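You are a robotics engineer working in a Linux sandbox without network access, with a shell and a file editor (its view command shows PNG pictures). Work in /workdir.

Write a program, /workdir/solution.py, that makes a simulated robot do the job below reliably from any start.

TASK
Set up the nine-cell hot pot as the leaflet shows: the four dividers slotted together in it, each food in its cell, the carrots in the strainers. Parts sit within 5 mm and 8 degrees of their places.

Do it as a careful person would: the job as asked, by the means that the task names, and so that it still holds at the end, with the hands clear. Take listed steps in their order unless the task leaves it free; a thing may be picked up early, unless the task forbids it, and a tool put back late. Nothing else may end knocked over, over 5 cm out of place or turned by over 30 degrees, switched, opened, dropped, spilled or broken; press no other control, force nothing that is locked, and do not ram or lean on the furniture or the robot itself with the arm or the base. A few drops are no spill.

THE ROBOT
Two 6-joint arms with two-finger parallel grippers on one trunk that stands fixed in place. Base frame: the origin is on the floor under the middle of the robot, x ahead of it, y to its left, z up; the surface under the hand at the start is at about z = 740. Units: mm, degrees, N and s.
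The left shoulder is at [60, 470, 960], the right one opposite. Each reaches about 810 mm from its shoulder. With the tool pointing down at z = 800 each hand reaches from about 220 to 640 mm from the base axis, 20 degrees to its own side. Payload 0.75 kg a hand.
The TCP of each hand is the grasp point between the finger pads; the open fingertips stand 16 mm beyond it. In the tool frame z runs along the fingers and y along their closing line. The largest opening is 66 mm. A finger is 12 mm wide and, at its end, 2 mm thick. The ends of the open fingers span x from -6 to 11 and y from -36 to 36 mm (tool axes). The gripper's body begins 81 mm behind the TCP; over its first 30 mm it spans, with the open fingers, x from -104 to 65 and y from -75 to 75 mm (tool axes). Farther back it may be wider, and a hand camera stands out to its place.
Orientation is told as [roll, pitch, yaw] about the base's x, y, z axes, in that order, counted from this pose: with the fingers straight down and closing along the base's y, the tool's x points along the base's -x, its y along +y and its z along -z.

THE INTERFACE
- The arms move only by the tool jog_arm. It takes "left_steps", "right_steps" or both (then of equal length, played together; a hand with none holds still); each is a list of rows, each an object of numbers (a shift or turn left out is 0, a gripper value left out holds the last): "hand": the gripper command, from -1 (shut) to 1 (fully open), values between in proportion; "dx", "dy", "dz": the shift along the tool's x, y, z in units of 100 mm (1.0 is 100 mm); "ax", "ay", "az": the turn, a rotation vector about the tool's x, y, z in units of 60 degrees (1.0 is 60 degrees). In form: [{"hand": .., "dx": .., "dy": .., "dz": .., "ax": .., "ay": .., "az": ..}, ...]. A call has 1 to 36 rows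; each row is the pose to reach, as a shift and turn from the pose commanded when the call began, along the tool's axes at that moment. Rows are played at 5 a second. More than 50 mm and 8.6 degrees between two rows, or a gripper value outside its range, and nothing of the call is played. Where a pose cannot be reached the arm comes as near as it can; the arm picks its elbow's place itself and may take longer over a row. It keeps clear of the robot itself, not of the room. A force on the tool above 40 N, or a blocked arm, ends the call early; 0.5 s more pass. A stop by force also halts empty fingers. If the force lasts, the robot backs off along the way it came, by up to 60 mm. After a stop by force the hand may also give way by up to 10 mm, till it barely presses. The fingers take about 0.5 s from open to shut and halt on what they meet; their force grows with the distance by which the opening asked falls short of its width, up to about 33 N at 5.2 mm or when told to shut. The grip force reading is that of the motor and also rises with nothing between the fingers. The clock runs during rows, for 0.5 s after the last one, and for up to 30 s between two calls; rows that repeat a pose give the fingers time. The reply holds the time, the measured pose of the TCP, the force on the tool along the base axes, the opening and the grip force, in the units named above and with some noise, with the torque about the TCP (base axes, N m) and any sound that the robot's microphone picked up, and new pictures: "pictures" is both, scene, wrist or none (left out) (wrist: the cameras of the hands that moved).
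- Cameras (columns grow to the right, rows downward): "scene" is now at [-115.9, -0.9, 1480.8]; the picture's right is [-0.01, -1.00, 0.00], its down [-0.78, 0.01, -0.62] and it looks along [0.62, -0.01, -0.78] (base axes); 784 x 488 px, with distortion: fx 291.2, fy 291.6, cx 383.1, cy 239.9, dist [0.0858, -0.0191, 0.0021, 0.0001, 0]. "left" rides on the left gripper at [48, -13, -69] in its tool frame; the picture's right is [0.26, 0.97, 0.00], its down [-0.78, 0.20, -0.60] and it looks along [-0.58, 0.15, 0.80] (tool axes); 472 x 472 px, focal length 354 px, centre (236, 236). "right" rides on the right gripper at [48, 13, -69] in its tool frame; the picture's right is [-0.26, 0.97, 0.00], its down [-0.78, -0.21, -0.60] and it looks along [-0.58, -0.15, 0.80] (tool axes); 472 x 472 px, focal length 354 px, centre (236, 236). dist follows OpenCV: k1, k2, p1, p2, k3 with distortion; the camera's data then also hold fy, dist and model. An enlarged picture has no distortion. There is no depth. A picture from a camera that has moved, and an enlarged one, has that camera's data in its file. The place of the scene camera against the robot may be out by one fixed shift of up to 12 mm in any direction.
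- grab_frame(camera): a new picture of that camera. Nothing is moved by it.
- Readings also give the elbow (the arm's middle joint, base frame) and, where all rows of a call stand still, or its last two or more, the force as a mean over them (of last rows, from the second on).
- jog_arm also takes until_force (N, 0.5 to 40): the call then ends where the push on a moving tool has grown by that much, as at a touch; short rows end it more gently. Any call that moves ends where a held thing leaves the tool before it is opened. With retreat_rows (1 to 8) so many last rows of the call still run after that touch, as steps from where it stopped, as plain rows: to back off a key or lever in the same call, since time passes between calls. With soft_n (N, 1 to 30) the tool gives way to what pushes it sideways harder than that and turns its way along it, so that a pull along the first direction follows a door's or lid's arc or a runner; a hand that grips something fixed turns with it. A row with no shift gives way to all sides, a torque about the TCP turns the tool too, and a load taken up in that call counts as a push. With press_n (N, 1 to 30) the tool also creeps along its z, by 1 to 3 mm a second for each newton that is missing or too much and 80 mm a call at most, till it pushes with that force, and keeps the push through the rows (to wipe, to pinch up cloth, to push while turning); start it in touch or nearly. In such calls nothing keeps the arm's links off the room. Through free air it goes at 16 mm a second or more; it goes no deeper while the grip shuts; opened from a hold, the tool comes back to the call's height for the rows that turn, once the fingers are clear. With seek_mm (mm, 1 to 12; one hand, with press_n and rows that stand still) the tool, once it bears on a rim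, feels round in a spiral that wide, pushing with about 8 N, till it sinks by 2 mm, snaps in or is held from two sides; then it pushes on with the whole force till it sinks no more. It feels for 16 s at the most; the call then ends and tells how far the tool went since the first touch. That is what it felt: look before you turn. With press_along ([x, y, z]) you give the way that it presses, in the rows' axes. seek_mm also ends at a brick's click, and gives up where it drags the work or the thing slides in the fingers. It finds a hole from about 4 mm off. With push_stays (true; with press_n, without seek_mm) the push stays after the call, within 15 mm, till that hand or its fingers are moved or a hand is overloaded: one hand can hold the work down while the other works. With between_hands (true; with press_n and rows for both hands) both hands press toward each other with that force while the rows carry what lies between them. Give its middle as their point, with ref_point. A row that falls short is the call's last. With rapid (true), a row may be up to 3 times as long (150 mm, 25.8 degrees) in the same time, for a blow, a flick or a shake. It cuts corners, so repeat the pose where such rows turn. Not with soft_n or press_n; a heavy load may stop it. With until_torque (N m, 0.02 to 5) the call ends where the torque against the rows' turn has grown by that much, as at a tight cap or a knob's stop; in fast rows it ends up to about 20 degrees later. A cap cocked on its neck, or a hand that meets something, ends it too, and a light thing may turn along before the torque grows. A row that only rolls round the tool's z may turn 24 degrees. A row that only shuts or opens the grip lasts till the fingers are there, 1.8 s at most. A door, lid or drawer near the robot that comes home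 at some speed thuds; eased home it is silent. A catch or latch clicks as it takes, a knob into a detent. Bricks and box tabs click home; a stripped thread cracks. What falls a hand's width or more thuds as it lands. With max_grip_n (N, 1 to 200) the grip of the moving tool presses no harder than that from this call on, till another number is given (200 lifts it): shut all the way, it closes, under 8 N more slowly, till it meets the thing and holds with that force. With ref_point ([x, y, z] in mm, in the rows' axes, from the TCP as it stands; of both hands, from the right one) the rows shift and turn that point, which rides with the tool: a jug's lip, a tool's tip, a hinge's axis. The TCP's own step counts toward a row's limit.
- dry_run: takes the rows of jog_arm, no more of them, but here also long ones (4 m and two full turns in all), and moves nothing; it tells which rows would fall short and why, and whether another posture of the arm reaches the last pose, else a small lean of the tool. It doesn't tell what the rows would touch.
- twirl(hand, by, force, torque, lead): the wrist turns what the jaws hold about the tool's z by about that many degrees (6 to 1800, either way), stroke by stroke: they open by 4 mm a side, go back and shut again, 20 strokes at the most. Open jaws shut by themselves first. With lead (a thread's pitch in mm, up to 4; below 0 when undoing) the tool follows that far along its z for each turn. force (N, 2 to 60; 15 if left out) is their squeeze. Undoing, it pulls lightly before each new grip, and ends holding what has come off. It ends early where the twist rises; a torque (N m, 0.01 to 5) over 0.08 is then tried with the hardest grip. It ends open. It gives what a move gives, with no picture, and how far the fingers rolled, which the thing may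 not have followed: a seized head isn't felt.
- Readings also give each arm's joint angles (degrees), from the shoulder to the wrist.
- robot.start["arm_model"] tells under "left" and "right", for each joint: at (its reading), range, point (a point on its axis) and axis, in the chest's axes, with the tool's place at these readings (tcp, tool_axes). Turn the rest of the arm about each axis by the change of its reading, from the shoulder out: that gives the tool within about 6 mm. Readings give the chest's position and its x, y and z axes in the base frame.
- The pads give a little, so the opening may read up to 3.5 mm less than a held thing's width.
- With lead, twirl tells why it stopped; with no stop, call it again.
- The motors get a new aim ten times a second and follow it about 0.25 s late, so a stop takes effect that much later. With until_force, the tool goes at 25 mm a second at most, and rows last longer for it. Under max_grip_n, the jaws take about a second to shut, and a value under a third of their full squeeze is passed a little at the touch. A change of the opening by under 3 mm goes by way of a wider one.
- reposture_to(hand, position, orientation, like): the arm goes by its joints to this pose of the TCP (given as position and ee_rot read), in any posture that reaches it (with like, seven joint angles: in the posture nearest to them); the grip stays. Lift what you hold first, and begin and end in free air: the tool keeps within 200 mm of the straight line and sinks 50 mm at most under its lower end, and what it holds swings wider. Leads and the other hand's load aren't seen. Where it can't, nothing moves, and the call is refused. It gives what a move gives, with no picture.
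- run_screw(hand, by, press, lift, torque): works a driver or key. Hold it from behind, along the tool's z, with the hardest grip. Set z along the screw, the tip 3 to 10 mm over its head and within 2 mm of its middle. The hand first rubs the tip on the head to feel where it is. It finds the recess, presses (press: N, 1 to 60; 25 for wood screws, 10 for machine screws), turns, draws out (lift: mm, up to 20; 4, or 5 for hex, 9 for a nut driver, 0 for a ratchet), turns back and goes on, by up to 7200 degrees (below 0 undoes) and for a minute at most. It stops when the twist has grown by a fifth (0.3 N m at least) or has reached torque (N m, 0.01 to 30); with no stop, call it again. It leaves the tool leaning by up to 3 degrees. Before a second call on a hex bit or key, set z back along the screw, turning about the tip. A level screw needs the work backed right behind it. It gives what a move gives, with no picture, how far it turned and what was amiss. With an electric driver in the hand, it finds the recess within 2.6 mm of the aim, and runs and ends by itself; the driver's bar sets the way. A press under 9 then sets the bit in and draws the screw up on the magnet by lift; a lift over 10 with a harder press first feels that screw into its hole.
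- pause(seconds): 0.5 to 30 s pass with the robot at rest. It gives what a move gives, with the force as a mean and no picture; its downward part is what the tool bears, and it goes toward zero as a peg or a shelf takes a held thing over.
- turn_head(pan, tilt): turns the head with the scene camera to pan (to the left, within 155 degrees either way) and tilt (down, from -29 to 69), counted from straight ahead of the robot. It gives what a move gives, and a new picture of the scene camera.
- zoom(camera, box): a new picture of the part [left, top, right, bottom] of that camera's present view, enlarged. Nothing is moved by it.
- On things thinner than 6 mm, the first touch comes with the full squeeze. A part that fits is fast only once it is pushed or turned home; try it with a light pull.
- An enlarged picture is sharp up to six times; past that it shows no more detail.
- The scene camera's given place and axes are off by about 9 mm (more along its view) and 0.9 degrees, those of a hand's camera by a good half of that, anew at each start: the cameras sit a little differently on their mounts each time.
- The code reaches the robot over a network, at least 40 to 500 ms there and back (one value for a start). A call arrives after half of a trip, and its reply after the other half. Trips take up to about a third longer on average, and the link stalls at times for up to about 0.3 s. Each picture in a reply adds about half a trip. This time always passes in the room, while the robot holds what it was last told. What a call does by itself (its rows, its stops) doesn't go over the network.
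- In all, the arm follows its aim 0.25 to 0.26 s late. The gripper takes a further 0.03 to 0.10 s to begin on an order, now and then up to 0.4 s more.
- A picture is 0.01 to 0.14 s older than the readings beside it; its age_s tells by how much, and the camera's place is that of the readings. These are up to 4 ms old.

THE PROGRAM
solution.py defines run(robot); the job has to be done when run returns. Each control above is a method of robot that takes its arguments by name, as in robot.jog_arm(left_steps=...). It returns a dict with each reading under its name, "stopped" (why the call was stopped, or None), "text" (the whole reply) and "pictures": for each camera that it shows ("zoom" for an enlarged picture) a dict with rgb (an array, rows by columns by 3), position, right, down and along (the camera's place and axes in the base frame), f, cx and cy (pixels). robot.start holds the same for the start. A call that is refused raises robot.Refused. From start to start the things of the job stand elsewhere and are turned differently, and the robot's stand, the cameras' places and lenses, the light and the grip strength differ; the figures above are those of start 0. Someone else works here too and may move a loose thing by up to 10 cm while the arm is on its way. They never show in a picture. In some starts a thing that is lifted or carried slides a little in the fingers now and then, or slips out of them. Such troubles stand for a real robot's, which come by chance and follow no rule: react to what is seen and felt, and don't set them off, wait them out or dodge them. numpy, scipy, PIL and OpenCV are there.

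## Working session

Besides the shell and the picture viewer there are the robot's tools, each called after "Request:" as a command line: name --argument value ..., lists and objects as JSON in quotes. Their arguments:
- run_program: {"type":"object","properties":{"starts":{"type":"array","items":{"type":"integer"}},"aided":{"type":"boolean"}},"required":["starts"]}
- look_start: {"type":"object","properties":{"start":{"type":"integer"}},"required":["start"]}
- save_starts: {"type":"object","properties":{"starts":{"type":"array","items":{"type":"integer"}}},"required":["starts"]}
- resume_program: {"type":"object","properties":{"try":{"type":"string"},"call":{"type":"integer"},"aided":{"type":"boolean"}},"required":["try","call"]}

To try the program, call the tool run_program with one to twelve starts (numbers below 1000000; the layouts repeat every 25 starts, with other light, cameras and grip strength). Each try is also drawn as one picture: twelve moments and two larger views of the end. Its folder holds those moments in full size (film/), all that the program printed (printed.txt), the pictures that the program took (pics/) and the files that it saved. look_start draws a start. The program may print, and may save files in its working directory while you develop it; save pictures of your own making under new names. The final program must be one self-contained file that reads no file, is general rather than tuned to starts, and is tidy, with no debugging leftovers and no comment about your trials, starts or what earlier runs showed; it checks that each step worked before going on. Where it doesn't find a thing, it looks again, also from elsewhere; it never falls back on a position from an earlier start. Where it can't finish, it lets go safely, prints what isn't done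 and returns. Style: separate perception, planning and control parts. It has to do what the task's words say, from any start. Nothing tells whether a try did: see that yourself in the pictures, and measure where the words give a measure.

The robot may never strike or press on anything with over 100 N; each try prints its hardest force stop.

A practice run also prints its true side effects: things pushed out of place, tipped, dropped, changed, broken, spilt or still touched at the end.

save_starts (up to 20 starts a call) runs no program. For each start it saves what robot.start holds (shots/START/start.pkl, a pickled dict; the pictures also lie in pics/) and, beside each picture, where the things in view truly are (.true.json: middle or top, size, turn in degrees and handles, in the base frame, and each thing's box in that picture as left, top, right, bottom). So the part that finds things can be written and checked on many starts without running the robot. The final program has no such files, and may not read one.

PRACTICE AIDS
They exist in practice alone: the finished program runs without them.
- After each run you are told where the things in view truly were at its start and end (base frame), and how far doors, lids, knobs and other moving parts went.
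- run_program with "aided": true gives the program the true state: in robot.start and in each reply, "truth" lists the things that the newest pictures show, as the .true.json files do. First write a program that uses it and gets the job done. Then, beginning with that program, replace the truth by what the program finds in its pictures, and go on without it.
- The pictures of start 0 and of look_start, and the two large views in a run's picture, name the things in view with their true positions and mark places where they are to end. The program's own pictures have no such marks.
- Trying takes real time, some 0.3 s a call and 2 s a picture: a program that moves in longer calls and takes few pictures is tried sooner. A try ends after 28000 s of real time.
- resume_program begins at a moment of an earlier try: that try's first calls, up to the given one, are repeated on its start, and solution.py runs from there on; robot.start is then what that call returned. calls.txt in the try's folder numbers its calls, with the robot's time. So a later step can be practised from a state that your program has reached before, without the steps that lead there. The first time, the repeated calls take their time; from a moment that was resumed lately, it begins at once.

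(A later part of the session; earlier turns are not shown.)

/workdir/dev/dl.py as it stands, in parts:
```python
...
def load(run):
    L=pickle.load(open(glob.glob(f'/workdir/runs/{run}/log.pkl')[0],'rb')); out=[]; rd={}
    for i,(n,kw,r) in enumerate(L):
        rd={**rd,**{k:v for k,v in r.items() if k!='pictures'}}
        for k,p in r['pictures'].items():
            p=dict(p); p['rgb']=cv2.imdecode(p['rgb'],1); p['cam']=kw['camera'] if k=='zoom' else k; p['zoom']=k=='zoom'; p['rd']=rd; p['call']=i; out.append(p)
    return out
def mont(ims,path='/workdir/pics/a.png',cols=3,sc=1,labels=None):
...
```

```bash
cd /workdir && cat src/h_world.py src/i_sight.py
```

```text
# ======================================================================================
# Perception: what is known of the table
# ======================================================================================


class Thing:
    """A part with its pose (None while it is lost), and the arm that holds it."""

    def __init__(self, kind):
        self.kind, self.pose, self.holder = kind, None, None

    @property
    def shape(self):
        return SHAPES[self.kind]

    @property
    def position(self):
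        return self.pose[:3, 3]

    def covers(self, point, half):
        return self.pose is not None and np.all(np.abs(carry(inverse(self.pose), point)[:2]) < half)

    def corners(self, place=None):
        """Corners of the box around it, at its own pose or at another."""
        points = np.concatenate([self.shape.ends.reshape(-1, 3)] + self.shape.bodies)
        box = list(itertools.product(*zip(points.min(axis=0), points.max(axis=0))))
        return carry(self.pose if place is None else place, box)


class World:
    def __init__(self, kinds):
        self.pot, self.tray, self.rack = Thing("pot"), Thing("tray"), Thing("rack")
        self.parts = [Thing(kind) for kind in kinds]

    def standing(self, without=()):
        """The things that have been found and are in no hand."""
        return [thing for thing in [self.pot, self.tray, self.rack] + self.parts
                if thing.pose is not None and thing.holder is None and thing not in without]

    def with_contents(self, thing):
        """The thing, and what stands in it."""
        half = {"pot": POT_WALL, "tray": TRAY_HALF, "rack": RACK_HALF}.get(thing.kind, 0)
        return [thing] + [part for part in self.standing() if part in self.parts and thing.covers(part.position, half)]

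    def move(self, thing, place):
        step = place @ inverse(thing.pose)
        for moved in self.with_contents(thing):
            moved.pose = step @ moved.pose

    def boxes(self, without=()):
        return [box for thing in self.standing(without) for box in thing.shape.boxes_at(thing.pose)]

    def floor(self, point, kind):
        """The height on which a part of this kind stands at that point."""
        for thing in self.standing():
            if thing.kind == "strainer" and kind in FOOD_SIZES and thing.covers(point, 15):
                return thing.position[2] + CUP_FLOOR
        for thing, half, height in ((self.pot, POT_WALL, POT_FLOOR), (self.tray, TRAY_HALF, TRAY_FLOOR),
                                    (self.rack, RACK_HALF, RACK_FLOOR)):
            if thing.covers(point, half):
                return TABLE + height
        return TABLE


def shape_of(things, frame):
    """The things as one shape in the given frame."""
    return Shape.joined([(thing.shape, inverse(frame) @ thing.pose) for thing in things])


def rack_slots(rack):
    return [rack @ pose((0, (1.5 - k) * RACK_PITCH, RACK_FLOOR + DIVIDER_HEIGHT / 2)) for k in range(4)]


# ======================================================================================
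# Perception: looking
# ======================================================================================


class Sight:
    """Takes pictures and keeps the world and the arms' calibration up to date. It moves no arm."""

    def __init__(self, link, arms, world):
        self.link, self.arms, self.world = link, arms, world
        self.scene_camera = link.readings["pictures"]["scene"]
        self.scene_error = None
        self.recent = []

    def aim_head(self):
        self.scene_camera = self.link.call("turn_head", pan=0, tilt=50)["pictures"]["scene"]

    def hide_arms(self, view, own=None):
        for arm in self.arms:
            tool = arm.pose
            if arm is own:
                for side in (-1, 1):
                    finger = np.concatenate([finger_corners(side, arm.opening, back) for back in (0, 55)])
                    view.block(carry(tool, finger), 4)
                    view.block(carry(tool, np.r_[finger[4:] + 12 * Z, finger[4:] + (0, 40 * side, 12)]), 4)
                continue
            cube = np.array(list(itertools.product((-38, 38), repeat=3)))
            joints = arm.chain.frames(arm.chain.joints(tool))[1][1:4]
            links = [np.r_[a + cube, b + cube] for a, b in zip(joints, joints[1:])]
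            for piece in list(carry(tool, hand_pieces(arm.opening)).reshape(-1, 8, 3)) + links:
                if view.depth(piece).min() > 10:
                    view.block(piece, 3 * view.focal / view.depth(piece).mean())

    def scene_view(self, points):
        """An enlarged picture of the scene camera that shows the points."""
        camera = self.scene_camera
        local = (points - camera["position"]) @ np.array([camera["right"], camera["down"], camera["along"]]).T
        lens = np.array([[camera["f"], 0, camera["cx"]], [0, camera.get("fy", camera["f"]), camera["cy"]], [0, 0, 1]])
        distortion = np.array(camera.get("dist", np.zeros(5)), float)
        pixels = cv2.projectPoints(local, np.zeros(3), np.zeros(3), lens, distortion)[0][:, 0]
        size = np.array(camera["rgb"].shape[1::-1])
        half = size * np.clip(((np.ptp(pixels, axis=0) + 24) / size).max(), 1 / 6, 1) / 2
        middle = np.clip((pixels.min(axis=0) + pixels.max(axis=0)) / 2, half, size - half)
        box = np.round(np.r_[middle - half, middle + half]).astype(int).tolist()
        view = View(self.link.call("zoom", camera="scene", box=box)["pictures"]["zoom"])
        if self.scene_error is not None:
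            view.pose = view.told @ self.scene_error
        self.hide_arms(view)
        return view

    def view_of(self, points):
        """Like scene_view, but a close picture taken since the last move serves again."""
        self.recent = [(time, view) for time, view in self.recent if time == self.link.moves]
        for _, view in self.recent:
            pixels = view.project(points)
            if np.all((pixels > 4) & (pixels < view.size - 4)):
                return view
        self.recent.append((self.link.moves, self.scene_view(points)))
        return self.recent[-1][1]

    def picture(self, arm):
        return View(self.link.call("grab_frame", camera=arm.side)["pictures"][arm.side])

    def find_camera(self, arm):
        """Measures where a hand's camera sits; tells whether the fingers showed clearly."""
        arm.mount, fit = find_mount(self.picture(arm), arm.reading, arm.opening)
        note("mount", arm.side, fit)
        return fit.good(0.7, 20)

    def hand_view(self, arm):
        view = self.picture(arm)
        view.pose = arm.pose @ arm.mount
        self.hide_arms(view, own=arm)
        return view

    def bearings(self, arm, without=()):
        """A hand's picture, and whether the things around were where they should be and told its pose."""
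        view, tool = self.hand_view(arm), arm.pose
        unhidden = view.blocked.copy()
        for thing in self.world.parts:
            if thing.holder:
                view.block(thing.corners(thing.holder.held_pose), 6)
        spread = arm.calibration.spread(arm.reading)
        effort = 4 if np.linalg.norm(spread[3:]) > 1.5 * DEG else 1
        fit = fit_shape([view], shape_of(self.world.standing(without), tool), tool, spread, effort=effort)
        view.blocked = unhidden
        note("bearings", arm.side, fit, twist_between(fit.pose, tool))
        trusted = fit.good(0.48, 8) and np.linalg.norm(fit.state) < 6
        if trusted:
            arm.calibration.learn(arm.reading, tool @ inverse(fit.pose) @ tool, fit.information)
            view.pose = arm.pose @ arm.mount
        return view, trusted

    def fit_thing(self, thing, views, guess, spread, effort=1):
        return fit_shape(views, thing.shape, guess, spread, self.world.boxes([thing]), effort)

    def fit_standing(self, thing, view, guess, reach, degrees, effort=1):
        """Fits a part that may have slid and turned on its floor; None if it isn't there."""
        lean = 1.2 * (thing.kind in DIVIDERS)
        degrees *= {"corn": 0, "carrot": 0, "mushroom": 2}.get(thing.kind, 0.25 if lean else 1)
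        foot = flat_pose(*guess[:2, 3], thing.corners(guess)[:, 2].min(), yaw_of(guess))
        spread = spread_about(foot, guess, spread_of((reach, reach, lean), (lean, lean / 3, degrees)))
        fit = self.fit_thing(thing, [view], guess, spread, effort)
        share = coloured_share(view, thing.kind, fit.pose, self.world.boxes([thing])) if thing.shape.bodies else 1
        note("standing", thing.kind, fit, share, twist_between(guess, fit.pose))
        return fit if fit.good(0.36, 4) and share > 0.25 else None

    def confirm(self, thing, view, reach=2.0):
        """Updates a part that is still about where it was; tells whether it is."""
        fit = self.fit_standing(thing, view, thing.pose, reach, 1.5 * reach)
        if fit:
            thing.pose = fit.pose
        return fit is not None

    def confirm_vessel(self, vessel, reach=3.0):
        """The same for the pot, tray or rack, together with what is in it."""
        group = self.world.with_contents(vessel)
        view = self.view_of(np.concatenate([thing.corners() for thing in group]))
        shown = [vessel] if vessel is self.world.pot else group
        fit = fit_shape([view], shape_of(shown, vessel.pose), vessel.pose,
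                        spread_of((reach, reach, 0), (0, 0, reach / 3)), self.world.boxes(shown), effort=2)
        note("vessel", vessel.kind, fit, twist_between(vessel.pose, fit.pose))
        if fit.good(0.45, 12):
            self.world.move(vessel, fit.pose)
        return fit.good(0.45, 12)

    def wide_view(self):
        return self.scene_view(np.array(list(itertools.product((230, WORK_AREA[1, 0]), WORK_AREA[:, 1], (740, 800)))))

    def search_vessel(self, wide, shape, lines, level, yaws, without):
        spread = spread_of((7, 5, 0), (0, 0, 1.5))
        fits = []
        for x, y, yaw in TopView(wide, TABLE + level).outlines(lines, yaws, 5):
            guess = flat_pose(x, y, TABLE, yaw)
            unlevelled = spread_about(wide.pose, guess, SCENE_CAMERA_SPREAD)
            fits.append(fit_shape([wide], shape, guess, unlevelled if self.scene_error is None else spread,
                                  self.world.boxes(without), effort=2))
        note("search", *fits)
        return max(fits, key=lambda fit: fit.score)

    def search_pot(self, wide):
        pot = self.world.pot
        group = self.world.with_contents(pot)
        fit = self.search_vessel(wide, pot.shape, sides_of(117, 117), POT_RIM, np.arange(-45, 45, 2) * DEG, group)
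        if not fit.good(0.45, 25):
            return False
        if pot.pose is None:
            view = self.scene_view(pot.corners(fit.pose))
            seen = self.fit_thing(pot, [view], fit.pose, spread_of(4, 1), effort=3).pose
            self.scene_error = levelling(view.told, seen)
            wide.pose = wide.told @ self.scene_error
            pot.pose = view.told @ self.scene_error @ inverse(view.told) @ seen
        else:
            self.world.move(pot, fit.pose)
        return self.confirm_vessel(pot)

    def search_tray(self, wide):
        tray = self.world.tray
        fit = self.search_vessel(wide, tray.shape, sides_of(TRAY_HALF, TRAY_HALF), TRAY_RIM,
                                 np.arange(-45, 45, 2) * DEG, self.world.with_contents(tray))
        if fit.good(0.45, 15):
            if tray.pose is not None:
                self.world.move(tray, fit.pose)
            tray.pose = fit.pose
        return fit.good(0.45, 15) and self.confirm_vessel(tray)

    def search_rack(self, wide):
        rack = self.world.rack
        group = self.world.with_contents(rack)
        slots = rack_slots(np.eye(4)) if rack.pose is None else [inverse(rack.pose) @ part.pose for part in group[1:]]
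        if not slots:
            return False
        shape = Shape.joined([(rack.shape, np.eye(4))] + [(SHAPES["upper divider"], slot) for slot in slots])
        lines = np.array([[(end * DIVIDER_LENGTH / 2, slot[1, 3]) for end in (-1, 1)] for slot in slots])
        fit = self.search_vessel(wide, shape, lines, RACK_FLOOR + DIVIDER_HEIGHT, np.arange(-60, 60, 2) * DEG, group)
        if fit.good(0.4, 20):
            if rack.pose is not None:
                self.world.move(rack, fit.pose)
            rack.pose = fit.pose
        return fit.good(0.4, 20)

    def is_taken(self, place, reach):
        """Whether a part that has been found stands there already."""
        return any(np.linalg.norm(part.position[:2] - place[:2, 3]) < reach
                   for part in self.world.standing() if part in self.world.parts)

    def search_divider(self, thing, places):
        other = Thing(DIVIDERS[1 - DIVIDERS.index(thing.kind)])
        for place in places:
            if not self.is_taken(place, 15):
                view = self.view_of(thing.corners(place))
                fit, flipped = (self.fit_standing(part, view, place, 2, 2, 2) for part in (thing, other))
                if fit and not (flipped and flipped.score > fit.score):
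                    return fit.pose
        return None

    def search_coloured(self, thing, wide):
        strainer = thing.kind == "strainer"
        middle = STRAINER_GRIP if strainer else Z * FOOD_SIZES[thing.kind][1] * 0.6
        top = TopView(wide, TABLE + TRAY_FLOOR + middle[2])
        tray_yaw = 0 if self.world.tray.pose is None else yaw_of(self.world.tray.pose)
        yaws = np.arange(0, 360, 20) if strainer else (0,) if thing.kind in ROUND_FOODS else (0, 30, -30)
        for spot in top.blobs(colour_mask(wide, thing.kind), 12 if strainer else 22, 6):
            guesses = [flat_pose(*spot, tray_yaw + yaw * DEG) @ pose(-middle) for yaw in yaws]
            guesses = [at_height(guess, self.world.floor(guess[:3, 3], thing.kind)) for guess in guesses]
            if any(part.kind in FOOD_SIZES and not strainer and np.linalg.norm(part.position[:2] - spot[:2]) < 25
                   or part.kind == thing.kind and np.linalg.norm(carry(part.pose, middle) - spot) < 20
                   for part in self.world.standing()):
                continue
            view = self.view_of(np.concatenate([thing.corners(guess) for guess in guesses]))
            fits = [fit for guess in guesses if (fit := self.fit_standing(thing, view, guess, 4, 8, 2))]
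            if fits:
                return max(fits, key=lambda fit: fit.score).pose
        return None

    def survey(self, divider_seats=()):
        """Finds everything that is in no hand: where it was or else anywhere. Returns what is missing."""
        world = self.world
        wide = functools.cache(self.wide_view)
        missing = []
        for vessel, search in ((world.pot, self.search_pot), (world.tray, self.search_tray), (world.rack, self.search_rack)):
            if not (vessel.pose is not None and self.confirm_vessel(vessel)) and not search(wide()):
                missing.append(vessel)
        if world.pot in missing:
            return missing
        free = [part for part in world.parts if part.holder is None]
        lost = [part for part in free if part.pose is None or not self.confirm(part, self.view_of(part.corners()))]
        for part in lost:
            part.pose = None
        for part in lost:
            if part.kind in DIVIDERS:
                slots = [] if world.rack.pose is None else rack_slots(world.rack.pose)
                part.pose = self.search_divider(part, slots[::-1] + [world.pot.pose @ seat for seat in divider_seats])
            else:
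                part.pose = self.search_coloured(part, wide())
        return [part for part in lost if part.pose is None]
```

```bash
cd /workdir && cat src/m_control.py; for f in log dl lib hv; do echo "#### $f"; cat dev/$f.py; done
```

```text
# ======================================================================================
# Control: moving soft arms with friction
# ======================================================================================

MAX_OPENING = 66.0
MAX_ROWS = 36


class Trouble(Exception):
    """A step did not work out."""


class Link:
    """The robot's controls, with the newest readings kept."""

    def __init__(self, robot):
        self.robot = robot
        self.readings = dict(robot.start)

    def call(self, name, **arguments):
        try:
            reply = getattr(self.robot, name)(**arguments)
        except self.robot.Refused as refusal:
            raise Trouble(f"{name} was refused: {refusal}") from refusal
        self.readings.update(reply)
        return reply


class Friction:
    """Learns how far each joint's command has to lead it: sag plus a band against the motion."""

    PRIOR = np.array([[0, 0, .27, 0], [0, -.14, .25, .05], [0, -.15, .2, .05],
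                      [0, 0, .15, 0], [0, 0, .1, 0], [0, 0, .25, 0]]) * DEG
    SPREAD = np.array([[.03, 0, .1, 0], [.15, .05, .15, .02], [.1, .06, .1, .02],
                       [.03, .3, .05, .1], [.03, .3, .05, .1], [.03, .3, .08, 0]]) * DEG
    NOISE = 0.2 * DEG

    def __init__(self):
        self.weights = self.PRIOR.copy()
        self.covariance = np.array([np.diag(s**2) for s in self.SPREAD])

    @staticmethod
    def features(loads, way):
        return np.stack([np.ones(6), loads, way, way * np.abs(loads)], axis=1)

    def lead(self, loads, way):
        return np.sum(self.weights * self.features(loads, way), axis=1)

    def learn(self, loads, way, lead, joints):
        features = self.features(loads, way)
        for j in np.flatnonzero(joints):
            spread = self.covariance[j] @ features[j]
            variance = features[j] @ spread + self.NOISE**2
            surprise = np.clip(lead[j] - self.weights[j] @ features[j], -2.5 * variance**0.5, 2.5 * variance**0.5)
            self.weights[j] += spread * surprise / variance
            self.covariance[j] -= np.outer(spread, spread) / variance


class Drive:
    """Moves one arm so that its readings follow a path."""

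    def __init__(self, link, side):
        self.link, self.side = link, side
        self.chain = Chain(link.readings["arm_model"][side], np.round(link.readings["chest position"]))
        self.friction = Friction()
        self.command = self.reading
        self.command_known = False
        self.way = np.zeros(6)

    @property
    def reading(self):
        angles = self.link.readings[self.side + "_ee_rot"]
        rotation = Rotation.from_euler("xyz", angles, degrees=True).as_matrix() @ TOOL_DOWN
        return pose(self.link.readings[self.side + "_position"], rotation)

    @property
    def opening(self):
        return self.link.readings[self.side + "_gripper_width"]

    def anchor(self):
        """Gives the arm an absolute command where it stands, since rows count from the command."""
        q = self.chain.joints(self.reading)
        command = self.chain.tool(q + self.friction.lead(self.chain.loads(q), np.zeros(6)))
        angles = Rotation.from_matrix(command[:3, :3] @ TOOL_DOWN).as_euler("xyz", degrees=True)
        self.link.call("reposture_to", hand=self.side, position=command[:3, 3].tolist(),
                       orientation=angles.tolist(), like=list(self.link.readings[self.side + "_joint angles"]))
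        self.command, self.command_known, self.way = command, True, np.zeros(6)

    def play(self, commands, openings=None, **options):
        for first in range(0, len(commands), MAX_ROWS):
            rows = []
            for k, command in enumerate(commands[first:first + MAX_ROWS], first):
                twist = twist_between(self.command, command) / np.repeat([100, 60 * DEG], 3)
                rows.append(dict(zip(("dx", "dy", "dz", "ax", "ay", "az"), twist.tolist())))
                if openings is not None:
                    rows[-1]["hand"] = float(np.clip(2 * openings[k] / MAX_OPENING - 1, -1, 1))
            reply = self.link.call("jog_arm", **{self.side + "_steps": rows}, **options)
            self.command = command
            if reply["stopped"] or "out of reach" in reply["text"]:
                self.command, self.command_known = self.reading, False
                raise Trouble(f"the {self.side} arm stopped: {reply['stopped'] or 'out of reach'}")

    def set_fingers(self, openings, **options):
        self.play([self.command] * len(openings), openings, **options)

    def between(self, a, b, share):
        """A pose on the way from a to b; the wrist turns the way that keeps it within its range."""
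        headings = [np.arctan2(*self.chain.to_wrist(p)[1::-1]) for p in (a, b)]
        yaws = [heading + wrap(tool_yaw(p) - heading) for p, heading in zip((a, b), headings)]
        blend = a + (b - a) * share
        return tool_pose(blend[:3, 3], yaws[0] + (yaws[1] - yaws[0]) * share, blend[:3, 2])

    def path(self, stations, speed):
        """Poses for the rows through the stations, easing in and out; speed is in mm a row."""
        stations = [self.reading] + list(stations)
        lengths = []
        for a, b in zip(stations, stations[1:]):
            angle = 2 * gap(a, self.between(a, b, 0.5))[1] / DEG
            lengths.append(max(gap(a, b)[0] / speed, angle / min(6.0, speed / 3), 1e-3))
        marks = np.r_[0, np.cumsum(lengths)]
        count = int(np.ceil(marks[-1])) + 3
        pace = np.minimum(1, np.minimum(np.arange(1, count + 1) / 3, np.arange(count, 0, -1) / 4))
        poses = []
        for mark in np.cumsum(pace) / pace.sum() * marks[-1]:
            k = min(np.searchsorted(marks, mark) - 1, len(lengths) - 1)
            poses.append(self.between(stations[k], stations[k + 1], (mark - marks[k]) / lengths[k]))
        return poses

    def move(self, stations, speed=25.0, opening=None, free=True):
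        """Leads each joint by its sag and friction, so that the readings pass through the stations."""
        track = np.array([self.chain.joints(p) for p in [self.reading] + self.path(stations, speed)])
        lead = self.chain.joints(self.command) - track[0]
        way, run = self.way.copy(), np.zeros(6)
        extra = lead - self.friction.lead(self.chain.loads(track[0]), way)
        commands = []
        for k, q in enumerate(track):
            ahead = track[min(k + 3, len(track) - 1)] - q
            flips = (np.abs(ahead) > 0.05 * DEG) & (np.sign(ahead) != way)
            way[flips], run[flips] = np.sign(ahead[flips]), 0
            step = np.abs(q - track[max(k - 1, 0)])
            run += step
            if self.command_known:
                extra = np.where(flips, 0, extra * np.exp(-step / (1.5 * DEG)))
            commands.append(self.chain.tool(q + extra + self.friction.lead(self.chain.loads(q), way)))
        self.way = way
        self.play(commands, None if opening is None else [opening] * len(commands))
        if free and self.command_known:
            q = self.chain.joints(self.reading)
            self.friction.learn(self.chain.loads(q), way, self.chain.joints(self.command) - q, run > 1.2 * DEG)

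    def settle(self, goal, distance=0.9, angle=0.6 * DEG, tries=5):
        for _ in range(tries):
            off, turned = gap(self.reading, goal)
            if off < distance and turned < angle:
                return
            self.move([goal], speed=3.0)
#### log


import pickle, time
np.set_printoptions(precision=2, suppress=True, linewidth=170)
class Log:
    def __init__(s,robot):
        s._r=robot; s.start=robot.start; s.Refused=robot.Refused; s.log=[('start',{},s.strip(robot.start))]
    def strip(s,r):
        r=dict(r); r['pictures']={k:{a:(b if a!='rgb' else cv2.imencode('.png',b)[1]) for a,b in v.items()} for k,v in r.get('pictures',{}).items()}; return r
    def __getattr__(s,n):
        def f(**kw):
            r=getattr(s._r,n)(**kw); s.log.append((n,kw,s.strip(r))); return r
        return f
    def save(s): pickle.dump(s.log,open('log.pkl','wb'))
#### dl
import pickle,sys,glob,os,numpy as np,cv2
np.set_printoptions(precision=2,suppress=True,linewidth=190)
def load(run):
    L=pickle.load(open(glob.glob(f'/workdir/runs/{run}/log.pkl')[0],'rb')); out=[]; rd={}
    for i,(n,kw,r) in enumerate(L):
        rd={**rd,**{k:v for k,v in r.items() if k!='pictures'}}
        for k,p in r['pictures'].items():
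            p=dict(p); p['rgb']=cv2.imdecode(p['rgb'],1); p['cam']=kw['camera'] if k=='zoom' else k; p['zoom']=k=='zoom'; p['rd']=rd; p['call']=i; out.append(p)
    return out
def mont(ims,path='/workdir/pics/a.png',cols=3,sc=1,labels=None):
    ims=[cv2.resize(i,None,fx=sc,fy=sc,interpolation=cv2.INTER_AREA if sc<1 else cv2.INTER_CUBIC) for i in ims]
    w=max(i.shape[1] for i in ims); h=max(i.shape[0] for i in ims); W=np.zeros((h*((len(ims)+cols-1)//cols),w*cols,3),np.uint8)
    for k,i in enumerate(ims):
        i=np.ascontiguousarray(i)
        if labels is not None: cv2.putText(i,str(labels[k]),(3,13),0,.45,(255,255,0),1)
        W[h*(k//cols):h*(k//cols)+i.shape[0],w*(k%cols):w*(k%cols)+i.shape[1]]=i
    cv2.imwrite(path,W[...,::-1])
#### lib
import glob,sys,time
sys.path.insert(0,'/workdir/dev')
for _f in sorted(glob.glob('/workdir/src/*.py')): exec(compile(open(_f).read(),_f,'exec'))
from dl import *
def rd(p,s): r=p['rd']; return pose(r[s+'_position'],Rotation.from_euler('xyz',r[s+'_ee_rot'],degrees=True).as_matrix()@TOOL_DOWN)
def draw(view,shape,place,im=None,S=1,boxes=(),gamma=.8):
    if im is None:
        im=(255*(view.rgb/255)**gamma).astype('u1'); im[(view.blocked>0)]//=2
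        im=cv2.resize(im,None,fx=S,fy=S,interpolation=cv2.INTER_CUBIC)
    pr=Probe(view,shape,place,spread_of(.01,.01),boxes)
    if len(pr.ends)==0: return im
    m,s,t=pr.match(place[None],0)
    for e,k in zip(view.project(carry(place,pr.ends)),s[0]/pr.weight):
        a=((e[0]*.8+e[1]*.2+.5)*S-.5)*16; b=((e[0]*.2+e[1]*.8+.5)*S-.5)*16
        cv2.line(im,tuple(a.astype(int)),tuple(b.astype(int)),(255,255,0) if k>.3 else (255,0,0),1,cv2.LINE_AA,4)
    return im
def tw(t): return np.r_[t[:3],t[3:]/DEG]
def P6(p): return np.r_[p[:3,3],Rotation.from_matrix(p[:3,:3]).as_euler('xyz',degrees=True)]
#### hv
from gen import *
FG,MOUNTS=pickle.load(open('/workdir/dev/mounts.pkl','rb'))
def fingers(o):
    return [np.array([(x,sy*(o/2+y),16-h) for h in(0,20,40,55) for x in(-1.7-.35*h,8.1+.21*h) for y in(.1*h,2+.44*h)]) for sy in(-1,1)]
def hview(p,run):
    v=View(p)
    if p['cam']!='scene':
        M,Mt=MOUNTS[run,p['cam']]; v.tool=v.told@inverse(M); v.pose=v.tool@Mt
        for f in fingers(p['rd'][p['cam']+'_gripper_width']): v.block(carry(v.tool,f),4)
    return v
def hspread(v,g,a,b):
    # spread of twist in object frame g caused by tool error
    T=inverse(g)@(v.tool if hasattr(v,'tool') else v.pose); R=T[:3,:3]; p=T[:3,3]; K=np.cross(np.eye(3),p)
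    return np.block([[R,K@R],[np.zeros((3,3)),R]])@spread_of(a,b)
KIND={'square pot':'pot','strainer':'strainer','tofu cube':'tofu','soup base block':'soup','corn round':'corn','carrot round':'carrot','shiitake mushroom':'mushroom'}
def tscene(truth,kinds=None):
    L=[]
    for t in truth:
        if t['name']=='slotted divider': k='lower divider' if t['tilt']<90 else 'upper divider'; p=flat_pose(*t['centre'],t['yaw']*DEG)
        elif t['name'] in KIND:
            k=KIND[t['name']]; p=flat_pose(*t['centre'][:2],min(t['foot_top_z'][0],743.5),(t['yaw']+90*(k=='pot'))*DEG)
            if k=='strainer': p=p@pose((-2.5,0,0))
        else: continue
        if kinds is None or k in kinds: L.append((k,p))
    return L
```

```bash
cd /workdir; sed -n '/^def run/,$p' solution.py; cat dev/t1.py; ls runs/011_start0 runs/011_start0/film start0/pics; head -c 2500 runs/011_start0/printed.txt; head -20 runs/011_start0/calls.txt
```

```text
def run(robot):
    robot=Log(robot)
    try: work(robot)
    finally: robot.save()
def work(robot):
    link=Link(robot); L=Drive(link,'left'); R=Drive(link,'right'); L.anchor(); R.anchor()
    def go(A,*ps,speed=25,pic=False,**kw):
        for p in ps:
            if not A.chain.reaches(p): print('unreach',p[:3,3],A.chain.joints(p)/DEG); return
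        A.move(ps,speed,**kw); e=A.reading[:3,3]-ps[-1][:3,3]; n=len(robot.log)
        if kw.get('free',True): A.settle(ps[-1])
        
        if pic: link.call('grab_frame',camera=A.side)
    T=lambda x,y,z,yaw,a=(0,0):tool_pose((x,y,z),yaw*DEG,(np.tan(a[0]*DEG),np.tan(a[1]*DEG),-1))
    go(L,T(300,480,1000,-30)); go(R,T(300,-480,1000,30))
    r=link.call('turn_head',pan=0,tilt=50); c=r['pictures']['scene']; tr=r['truth']
    def z(P,w=130,h=81):
        d=np.array(P)-c['position']; u=c['cx']+c['f']*(d@c['right'])/(d@c['along']); v=c['cy']+c['f']*(d@c['down'])/(d@c['along'])
        link.call('zoom',camera='scene',box=[int(u-w/2),int(v-h/2),int(u+w/2),int(v+h/2)])
    px,py,_=tr[0]['centre']; dv=np.mean([t['centre'] for t in tr[1:5]],0); dyaw=tr[1]['yaw']
    z([560,30,772],290,180); z([px,py,772]); z(dv); z([560,-260,772],160,100); z([800,115,850],160,110)
    x=px-117; a=(0,0) if x<440 else (6,-6)
    go(L,T(x-20,py+20,870,-90,a),pic=True)
    go(L,T(x,py,840,-90,a),opening=45,pic=True); go(L,T(x,py,797,-90,a),speed=8,pic=True)
    L.set_fingers([0]*4)
    go(L,T(220,py,797,-90,a),speed=8,free=False)
    go(L,L.reading,speed=8,free=False)
    L.set_fingers([40]*4)
    go(L,at_height(L.reading,880),T(300,480,1000,-30),opening=66)
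    z([345,py,772],140,95)
    for p in (T(345,90,900,-90),T(345,30,850,-90),T(250,20,900,0),T(290,20,850,0),T(270,110,960,-45),T(345,190,900,-90,(0,15)),T(400,100,900,-135),T(345,120,960,-90,(0,25)),T(300,-30,880,60),T(310,10,850,-45,(10,-10))):
        go(L,p,pic=True)
    u=np.array([np.cos(dyaw*DEG),np.sin(dyaw*DEG),0])
    go(L,T(*(dv-80*u+Z*170),dyaw,(-10,0)),pic=True)
    go(L,T(*(dv+Z*70),dyaw),pic=True)
    go(L,T(dv[0],dv[1]+130,880,dyaw-105,(0,15)),pic=True)
    go(L,T(300,480,1000,-30))
    for p in (T(345,-70,900,90),T(330,0,850,90),T(250,20,900,0),T(290,20,850,0),T(270,-70,960,45),T(345,-160,900,90,(0,-15)),T(400,-70,900,135),T(345,-100,960,90,(0,-25)),T(290,70,880,-30,(5,12)),T(370,70,850,45,(10,17))):
        go(R,p,pic=True)
    go(R,T(305,-40,860,90,(0,-10)),pic=True); link.call('zoom',camera='right',box=[156,216,316,376])
    fx,fy,_=tr[-1]['centre']
    go(R,T(fx-60,fy,930,0),pic=True); go(R,T(fx,fy,830,0),pic=True); go(R,T(fx-72,fy,820,45),pic=True); go(R,T(fx,fy-72,820,90),pic=True)
    sx,sy,_=tr[6]['centre']
    go(R,T(min(sx-90,600),sy,900,0),pic=True); go(R,T(min(sx-100,590),sy,850,0,(-10,0)),pic=True)
    go(R,T(300,-170,900,90)); go(R,T(300,-170,900,105,(0,35)))
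    for yaw in (0,90,45):
        go(L,T(300,160,920,yaw),opening=40)
        cc=link.call('grab_frame',camera='right')['pictures']['right']
        d=np.array([300,160,955])-cc['position']; u=236+354*(d@cc['right'])/(d@cc['along']); v=236+354*(d@cc['down'])/(d@cc['along'])
        link.call('zoom',camera='right',box=[int(u-80),int(v-80),int(u+80),int(v+80)])
    for A in (L,R):
        for o in (66,50,36,20,8,0):
            if o==66: go(A,T(260,300 if A is L else -250,920,0),T(260,300 if A is L else -250,850,-60 if A is L else 60,(0,15 if A is L else -15)))
            A.set_fingers([o]*4); link.call('grab_frame',camera=A.side)
    print(); print(L.friction.weights.T/DEG); print(R.friction.weights.T/DEG)
from hv import *
D=pickle.load(open('kin1.pkl','rb')); PP={r:load(r) for r in {d[0] for d in D}}
C={}; groups=[]; g2=[]
for r,i,cam,c,t,I,qual,am in D:
    p=PP[r][i]; v=hview(p,r); v.pose=t@inverse(c)@v.pose; sc=tscene(PP[r][3]['rd']['truth'])
    if i in(6,23,24,25):
        g=sc[1][1].copy(); g[:3,3]=np.mean([q[:3,3] for k,q in sc[1:5]],0); g[2,3]=740
        g2.append(dict(views=[v],guess=g,spread=spread_of(.5,.2),state=np.zeros(6))); v.boxes=[b for k,q in sc[1:5] for b in SHAPES[k].boxes_at(q)]
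    if i not in(4,7,38,39,40,41,42,43): continue
    F=np.array([q[:3,3] for k,q in sc[7:]]); d=F[3]-F[4]
    groups.append(dict(views=[v],guess=flat_pose(*F.mean(0)[:2],740,np.arctan2(d[1],d[0])),spread=spread_of(.5,.2),state=np.zeros(6)))
    hsv=cv2.cvtColor(cv2.GaussianBlur(v.rgb,(0,0),1).astype('f4')/255,cv2.COLOR_RGB2HSV); hsv[...,0]=(hsv[...,0]+90)%360-90
    rest=v.blocked==0
    for k,q in sc[5:]:
        m=np.zeros(v.blocked.shape,'u1'); b=carry(q,SHAPES[k].bodies[-1])
        if v.depth(b).min()<20: continue
        cv2.fillConvexPoly(m,v.outline(b),1); rest&=cv2.dilate(m,np.ones((9,9)))==0; m=cv2.erode(m,np.ones((5,5)))*(v.blocked==0)
        C.setdefault(k,[]).append(np.c_[hsv[m>0],v.rgb[m>0]])
    C.setdefault('rest',[]).append(np.c_[hsv[rest],v.rgb[rest]][::20])
for k,a in C.items():
    a=np.concatenate(a); a=np.c_[a[:,:3],a[:,3]/(a[:,4]+1),a[:,5]/(a[:,4]+1)]; print(k); print(np.percentile(a,[2,10,25,50,75,90,98],axis=0).T)
def tray(G,v):
    g=type('g',(),G); s=Shape(); s.line(rounded_square(g.h,g.c,g.z)); return s
G=dict(h=111,c=14,z=10)
for r in(3,2,1,.5): gbundle(tray,G,groups,list(G),4,.3,reach=r)
def rack(G,v):
    g=type('g',(),G); s=Shape(); s.line([(g.x,g.y,g.z),(-g.x,g.y,g.z),(-g.x,-g.y,g.z),(g.x,-g.y,g.z),(g.x,g.y,g.z)]); return s
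G2=dict(x=85,y=65,z=10)
for r in(3,2,1,.5): gbundle(rack,G2,g2,list(G2),4,.3,reach=r)
mont([draw(g['views'][0],tray(G,0),g['pose']) for g in groups[1:4]]+[draw(g['views'][0],rack(G2,0),g['pose']) for g in g2[4:7]])
runs/011_start0:
calls.txt
film
film.png
log.pkl
pics
printed.txt
solution.py

runs/011_start0/film:
00_0s.png
01_21s.png
02_40s.png
03_66s.png
04_87s.png
05_114s.png
06_141s.png
07_184s.png
08_222s.png
09_277s.png
10_324s.png
11_389s.png

start0/pics:
000_left.json
000_left.png
000_right.json
000_right.png
000_scene.json
000_scene.png

[[ 0.01 -0.06  0.02  0.02 -0.03  0.  ]
 [ 0.   -0.14 -0.12 -0.05 -0.11 -0.01]
 [ 0.24  0.21  0.23  0.16  0.05  0.35]
 [ 0.    0.06  0.05  0.    0.    0.  ]]
[[ 0.   -0.1  -0.    0.02  0.04 -0.01]
 [ 0.   -0.13 -0.17 -0.27  0.28  0.02]
 [ 0.33  0.35  0.33  0.16  0.11  0.35]
 [ 0.    0.05  0.07  0.03 -0.02  0.  ]]
1 0.8 s reposture_to
2 1.7 s reposture_to
3 6.8 s jog_arm
4 8.6 s jog_arm
5 11.7 s jog_arm
6 13.3 s jog_arm
7 15.0 s jog_arm
8 16.7 s jog_arm
9 18.4 s jog_arm
10 20.0 s jog_arm
11 21.2 s turn_head
12 21.5 s zoom
13 21.7 s zoom
14 22.0 s zoom
15 22.2 s zoom
16 22.4 s zoom
17 27.8 s jog_arm
18 29.6 s jog_arm
19 31.3 s jog_arm
20 32.9 s jog_arm
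```

View /workdir/start0/pics/000_scene.png

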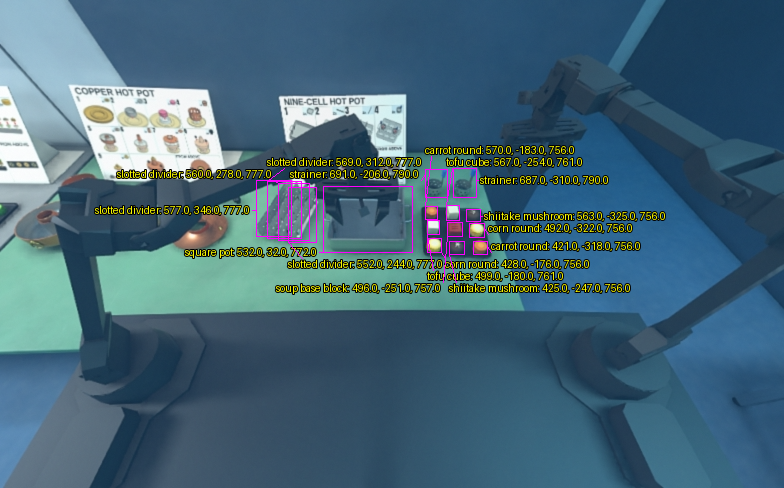

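```bash
cd /workdir/dev && python -c "
from dl import *
P=load('011_start0')
mont([P[i]['rgb'] for i in (8,4,6,7)],cols=2)
print(P[3]['rd']['truth'][:7])
print(P[3]['rd']['text'])
"; ls ../runs/003_start1 ../runs/003_start1/*
```

```text
[{'name': 'square pot', 'centre': [532.0, 32.0, 772.0], 'size': [291.0, 234.0, 64.0], 'yaw': -91.0, 'tilt': 0, 'foot_top_z': [740.0, 804.0]}, {'name': 'slotted divider', 'centre': [577.0, 346.0, 777.0], 'size': [225.0, 2.0, 54.0], 'yaw': -13.0, 'tilt': 0, 'foot_top_z': [750.0, 804.0]}, {'name': 'slotted divider', 'centre': [560.0, 278.0, 777.0], 'size': [225.0, 2.0, 54.0], 'yaw': -13.0, 'tilt': 0, 'foot_top_z': [750.0, 804.0]}, {'name': 'slotted divider', 'centre': [569.0, 312.0, 777.0], 'size': [225.0, 2.0, 54.0], 'yaw': -13.0, 'tilt': 180, 'foot_top_z': [750.0, 804.0]}, {'name': 'slotted divider', 'centre': [552.0, 244.0, 777.0], 'size': [225.0, 2.0, 54.0], 'yaw': -13.0, 'tilt': 180, 'foot_top_z': [750.0, 804.0]}, {'name': 'strainer', 'centre': [691.0, -206.0, 790.0], 'size': [64.0, 59.0, 100.0], 'yaw': -84.0, 'tilt': 0, 'foot_top_z': [740.0, 840.0]}, {'name': 'strainer', 'centre': [687.0, -310.0, 790.0], 'size': [64.0, 59.0, 100.0], 'yaw': -66.0, 'tilt': 0, 'foot_top_z': [740.0, 840.0]}]
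t: 21.2
left_position: [297.7, 479.9, 999.0]
left_ee_rot: [0.0, 0.3, -30.0]
left_wrist_force: [0.8, 0.2, 1.1]
left_torque: [-0.01, -0.05, -0.02]
left_gripper_width: 66.0
left_grasp_force: 0.0
left_joint angles: [-2.2, -21.5, 0.0, 123.5, -0.2, 78.3, -32.2]
left_elbow: [1.2, 467.7, 1259.3]
right_position: [297.3, -479.5, 998.9]
right_ee_rot: [0.2, 0.3, 30.0]
right_wrist_force: [0.2, 0.0, 1.1]
right_torque: [-0.03, -0.04, 0.0]
right_gripper_width: 66.0
right_grasp_force: 0.1
right_joint angles: [-2.4, -21.5, 0.0, 123.5, 0.0, 78.4, -32.4]
right_elbow: [5.7, -470.0, 1262.2]
chest position: [0.1, 0.0, 960.0]
chest axes: [[1.0, 0.0, 0.0], [0.0, 1.0, 0.0], [0.0, 0.0, 1.0]]
head pan, tilt: [0.1, 50.0]
../runs/003_start1:
pics

../runs/003_start1/pics:
000_left.json
000_left.png
000_right.json
000_right.png
000_scene.json
000_scene.png
```

View /workdir/pics/a.png

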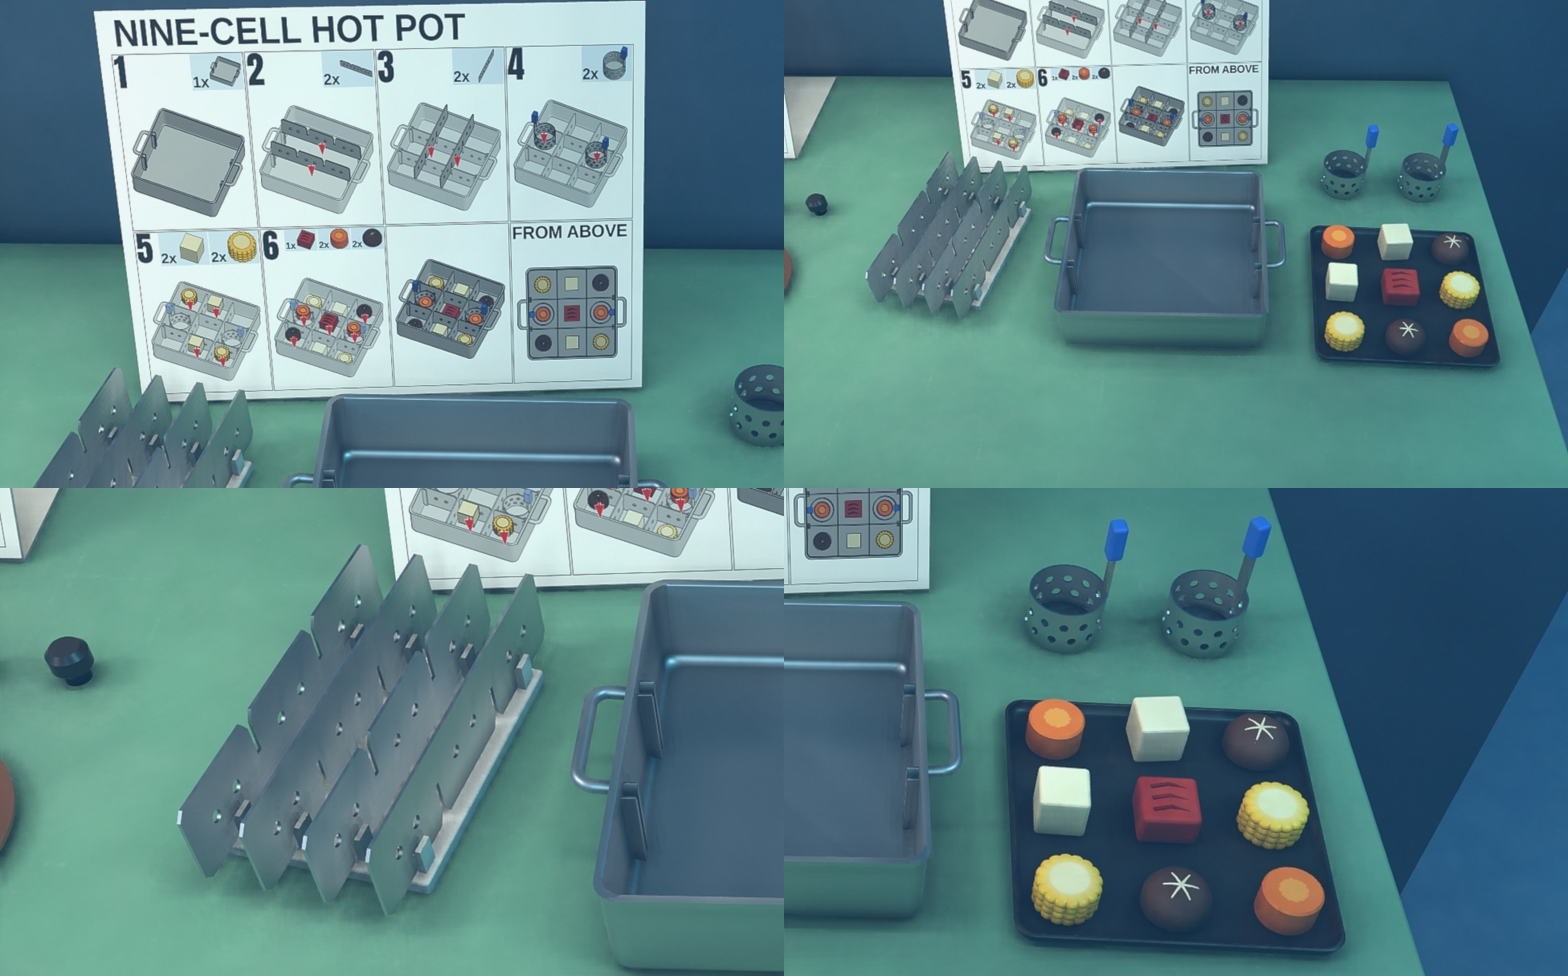

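```bash
cd /workdir && python - <<'E'
import pickle,numpy as np
np.set_printoptions(precision=0,suppress=True,linewidth=200)
for s in range(25):
    d=pickle.load(open(f'shots/{s}/start.pkl','rb'))
    print(s,np.array(d['left_position']),np.array(d['left_ee_rot']),np.array(d['right_position']),np.array(d['right_ee_rot']),d['head pan, tilt'],d['chest position'])
print(d.keys()); print({k:v for k,v in d['pictures']['scene'].items() if k!='rgb'})
L=pickle.load(open('dev/lay.pkl','rb')); print(type(L)); print(L[0] if not isinstance(L,dict) else list(L.items())[0])
E
```

```text
0 [ 285.   44. 1044.] [ 1.  1. -0.] [ 416. -337. 1063.] [-0.  1.  0.] [-0.6, 51.5] [0.1, 0.0, 960.0]
1 [ 339.  100. 1010.] [ 1.  1. -0.] [ 306. -177. 1086.] [-1.  1.  0.] [12.2, 56.7] [0.2, 0.2, 960.1]
2 [ 340.   96. 1015.] [ 1.  1. -0.] [ 354. -222. 1069.] [-1.  1.  0.] [1.8, 54.0] [0.1, -0.0, 959.9]
3 [348.  54. 958.] [ 1.  1. -0.] [ 304. -180. 1068.] [-1.  1.  0.] [-16.0, 56.6] [0.0, 0.1, 960.0]
4 [346.  67. 958.] [ 1.  1. -0.] [ 396. -317. 1012.] [-0.  1.  0.] [-8.8, 57.6] [0.2, -0.1, 960.0]
5 [ 280.   75. 1060.] [ 1.  1. -0.] [ 347. -284. 1016.] [-1.  1.  0.] [-7.5, 49.8] [0.2, 0.1, 959.8]
6 [348.  58. 994.] [ 1.  1. -0.] [ 361. -292. 1069.] [-1.  1.  0.] [11.7, 39.3] [0.0, -0.1, 960.1]
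7 [398. 126. 958.] [ 1.  1. -0.] [ 330. -257. 1088.] [-1.  1.  0.] [-7.1, 45.8] [-0.0, -0.1, 959.9]
8 [399. 122. 959.] [ 1.  1. -0.] [ 403. -224. 1011.] [-1.  1.  0.] [-5.3, 38.5] [-0.1, -0.1, 960.0]
9 [ 341.   94. 1024.] [ 1.  1. -0.] [ 384. -245.  984.] [-1.  1.  0.] [-5.2, 50.1] [0.1, -0.1, 960.2]
10 [ 342.   89. 1031.] [ 1.  1. -0.] [ 368. -260. 1020.] [-1.  1.  0.] [-12.0, 53.5] [-0.0, 0.1, 960.1]
11 [ 278.   80. 1068.] [ 1.  1. -0.] [ 342. -240. 1081.] [-1.  1.  0.] [-9.3, 44.1] [-0.0, 0.0, 959.9]
12 [ 338.  104. 1030.] [ 1.  1. -0.] [ 389. -272. 1018.] [-1.  1.  0.] [-0.1, 39.5] [0.2, 0.1, 960.0]
13 [349.  48. 958.] [ 1.  1. -0.] [ 308. -174. 1086.] [-1.  0.  0.] [11.5, 56.1] [0.1, -0.0, 960.0]
14 [ 335.  113. 1008.] [ 1.  1. -0.] [ 310. -170. 1053.] [-1.  1.  0.] [6.8, 35.4] [-0.1, -0.1, 959.9]
15 [ 347.   61. 1008.] [ 1.  1. -0.] [ 428. -270. 1006.] [-1.  1.  0.] [13.7, 49.8] [-0.0, 0.1, 959.8]
16 [ 349.   53. 1013.] [ 1.  1. -0.] [ 356. -219. 1002.] [-1.  1.  0.] [13.7, 46.8] [0.1, -0.0, 959.9]
17 [346.  74. 990.] [ 1.  1. -0.] [ 346. -277. 1028.] [-1.  1.  0.] [6.1, 52.4] [0.0, -0.1, 960.0]
18 [350.  40. 958.] [ 1.  1. -0.] [ 438. -304.  993.] [-0.  1.  0.] [-11.0, 44.5] [0.1, 0.0, 960.1]
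19 [349.  46. 958.] [ 1.  1. -0.] [ 332. -255. 1089.] [-1.  1.  0.] [1.2, 55.5] [0.1, 0.1, 959.9]
20 [350.  44. 981.] [ 1.  1. -0.] [ 382. -309. 1030.] [-1.  1.  0.] [9.4, 54.1] [-0.1, 0.0, 959.9]
21 [ 286.   38. 1049.] [ 1.  1. -0.] [ 372. -250. 1015.] [-1.  1.  0.] [-10.9, 51.6] [-0.2, 0.0, 960.0]
22 [ 286.   36. 1034.] [ 1.  1. -0.] [ 408. -250. 1016.] [-1.  1.  0.] [0.7, 39.4] [-0.0, -0.0, 959.8]
23 [ 343.   81. 1025.] [ 1.  1. -0.] [ 424. -300.  997.] [-0.  1.  0.] [-8.3, 57.1] [0.0, 0.1, 959.9]
24 [ 367.  664. 1044.] [-1.  1.  0.] [ 368. -300. 1035.] [-0.  1.  0.] [5.4, 58.9] [-0.1, -0.1, 960.0]
dict_keys(['stopped', 'text', 't', 'left_position', 'left_ee_rot', 'left_wrist_force', 'left_torque', 'left_gripper_width', 'left_grasp_force', 'left_joint angles', 'left_elbow', 'right_position', 'right_ee_rot', 'right_wrist_force', 'right_torque', 'right_gripper_width', 'right_grasp_force', 'right_joint angles', 'right_elbow', 'chest position', 'chest axes', 'head pan, tilt', 'pictures', 'arm_model'])
{'position': array([-127.,    8., 1470.]), 'right': array([ 0., -1.,  0.]), 'down': array([-1., -0., -1.]), 'along': array([ 1.,  0., -1.]), 'f': 285.9, 'cx': 383.1, 'cy': 239.9, 'fy': 286.4, 'dist': array([ 0., -0.,  0.,  0.,  0.]), 'model': 'radial', 'age_s': 0.03}
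<class 'dict'>
(0, [{'name': 'square pot', 'centre': [532.0, 32.0, 772.0], 'size': [291.0, 234.0, 64.0], 'yaw': -91.0, 'tilt': 0, 'foot_top_z': [740.0, 804.0]}, {'name': 'slotted divider', 'centre': [577.0, 346.0, 777.0], 'size': [225.0, 2.0, 54.0], 'yaw': -13.0, 'tilt': 0, 'foot_top_z': [750.0, 804.0]}, {'name': 'slotted divider', 'centre': [560.0, 278.0, 777.0], 'size': [225.0, 2.0, 54.0], 'yaw': -13.0, 'tilt': 0, 'foot_top_z': [750.0, 804.0]}, {'name': 'slotted divider', 'centre': [569.0, 312.0, 777.0], 'size': [225.0, 2.0, 54.0], 'yaw': -13.0, 'tilt': 180, 'foot_top_z': [750.0, 804.0]}, {'name': 'slotted divider', 'centre': [552.0, 244.0, 777.0], 'size': [225.0, 2.0, 54.0], 'yaw': -13.0, 'tilt': 180, 'foot_top_z': [750.0, 804.0]}, {'name': 'strainer', 'centre': [691.0, -206.0, 790.0], 'size': [64.0, 59.0, 100.0], 'yaw': -84.0, 'tilt': 0, 'foot_top_z': [740.0, 840.0]}, {'name': 'strainer', 'centre': [687.0, -310.0, 790.0], 'size': [64.0, 59.0, 100.0], 'yaw': -66.0, 'tilt': 0, 'foot_top_z': [740.0, 840.0]}, {'name': 'corn round', 'centre': [428.0, -176.0, 756.0], 'size': [43.0, 43.0, 25.0], 'yaw': -101.0, 'tilt': 0, 'foot_top_z': [744.0, 769.0]}, {'name': 'corn round', 'centre': [492.0, -322.0, 756.0], 'size': [43.0, 43.0, 25.0], 'yaw': -91.0, 'tilt': 0, 'foot_top_z': [744.0, 769.0]}, {'name': 'tofu cube', 'centre': [499.0, -180.0, 761.0], 'size': [34.0, 34.0, 34.0], 'yaw': -95.0, 'tilt': 0, 'foot_top_z': [744.0, 778.0]}, {'name': 'tofu cube', 'centre': [567.0, -254.0, 761.0], 'size': [34.0, 34.0, 34.0], 'yaw': -87.0, 'tilt': 0, 'foot_top_z': [744.0, 778.0]}, {'name': 'shiitake mushroom', 'centre': [425.0, -247.0, 756.0], 'size': [45.0, 45.0, 24.0], 'yaw': -99.0, 'tilt': 0, 'foot_top_z': [744.0, 768.0]}, {'name': 'shiitake mushroom', 'centre': [563.0, -325.0, 756.0], 'size':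 [45.0, 45.0, 24.0], 'yaw': -85.0, 'tilt': 0, 'foot_top_z': [744.0, 768.0]}, {'name': 'carrot round', 'centre': [421.0, -318.0, 756.0], 'size': [39.0, 39.0, 24.0], 'yaw': -97.0, 'tilt': 0, 'foot_top_z': [744.0, 768.0]}, {'name': 'carrot round', 'centre': [570.0, -183.0, 756.0], 'size': [39.0, 39.0, 24.0], 'yaw': -89.0, 'tilt': 0, 'foot_top_z': [744.0, 768.0]}, {'name': 'soup base block', 'centre': [496.0, -251.0, 757.0], 'size': [40.0, 40.0, 26.0], 'yaw': -93.0, 'tilt': 0, 'foot_top_z': [744.0, 770.0]}])
```

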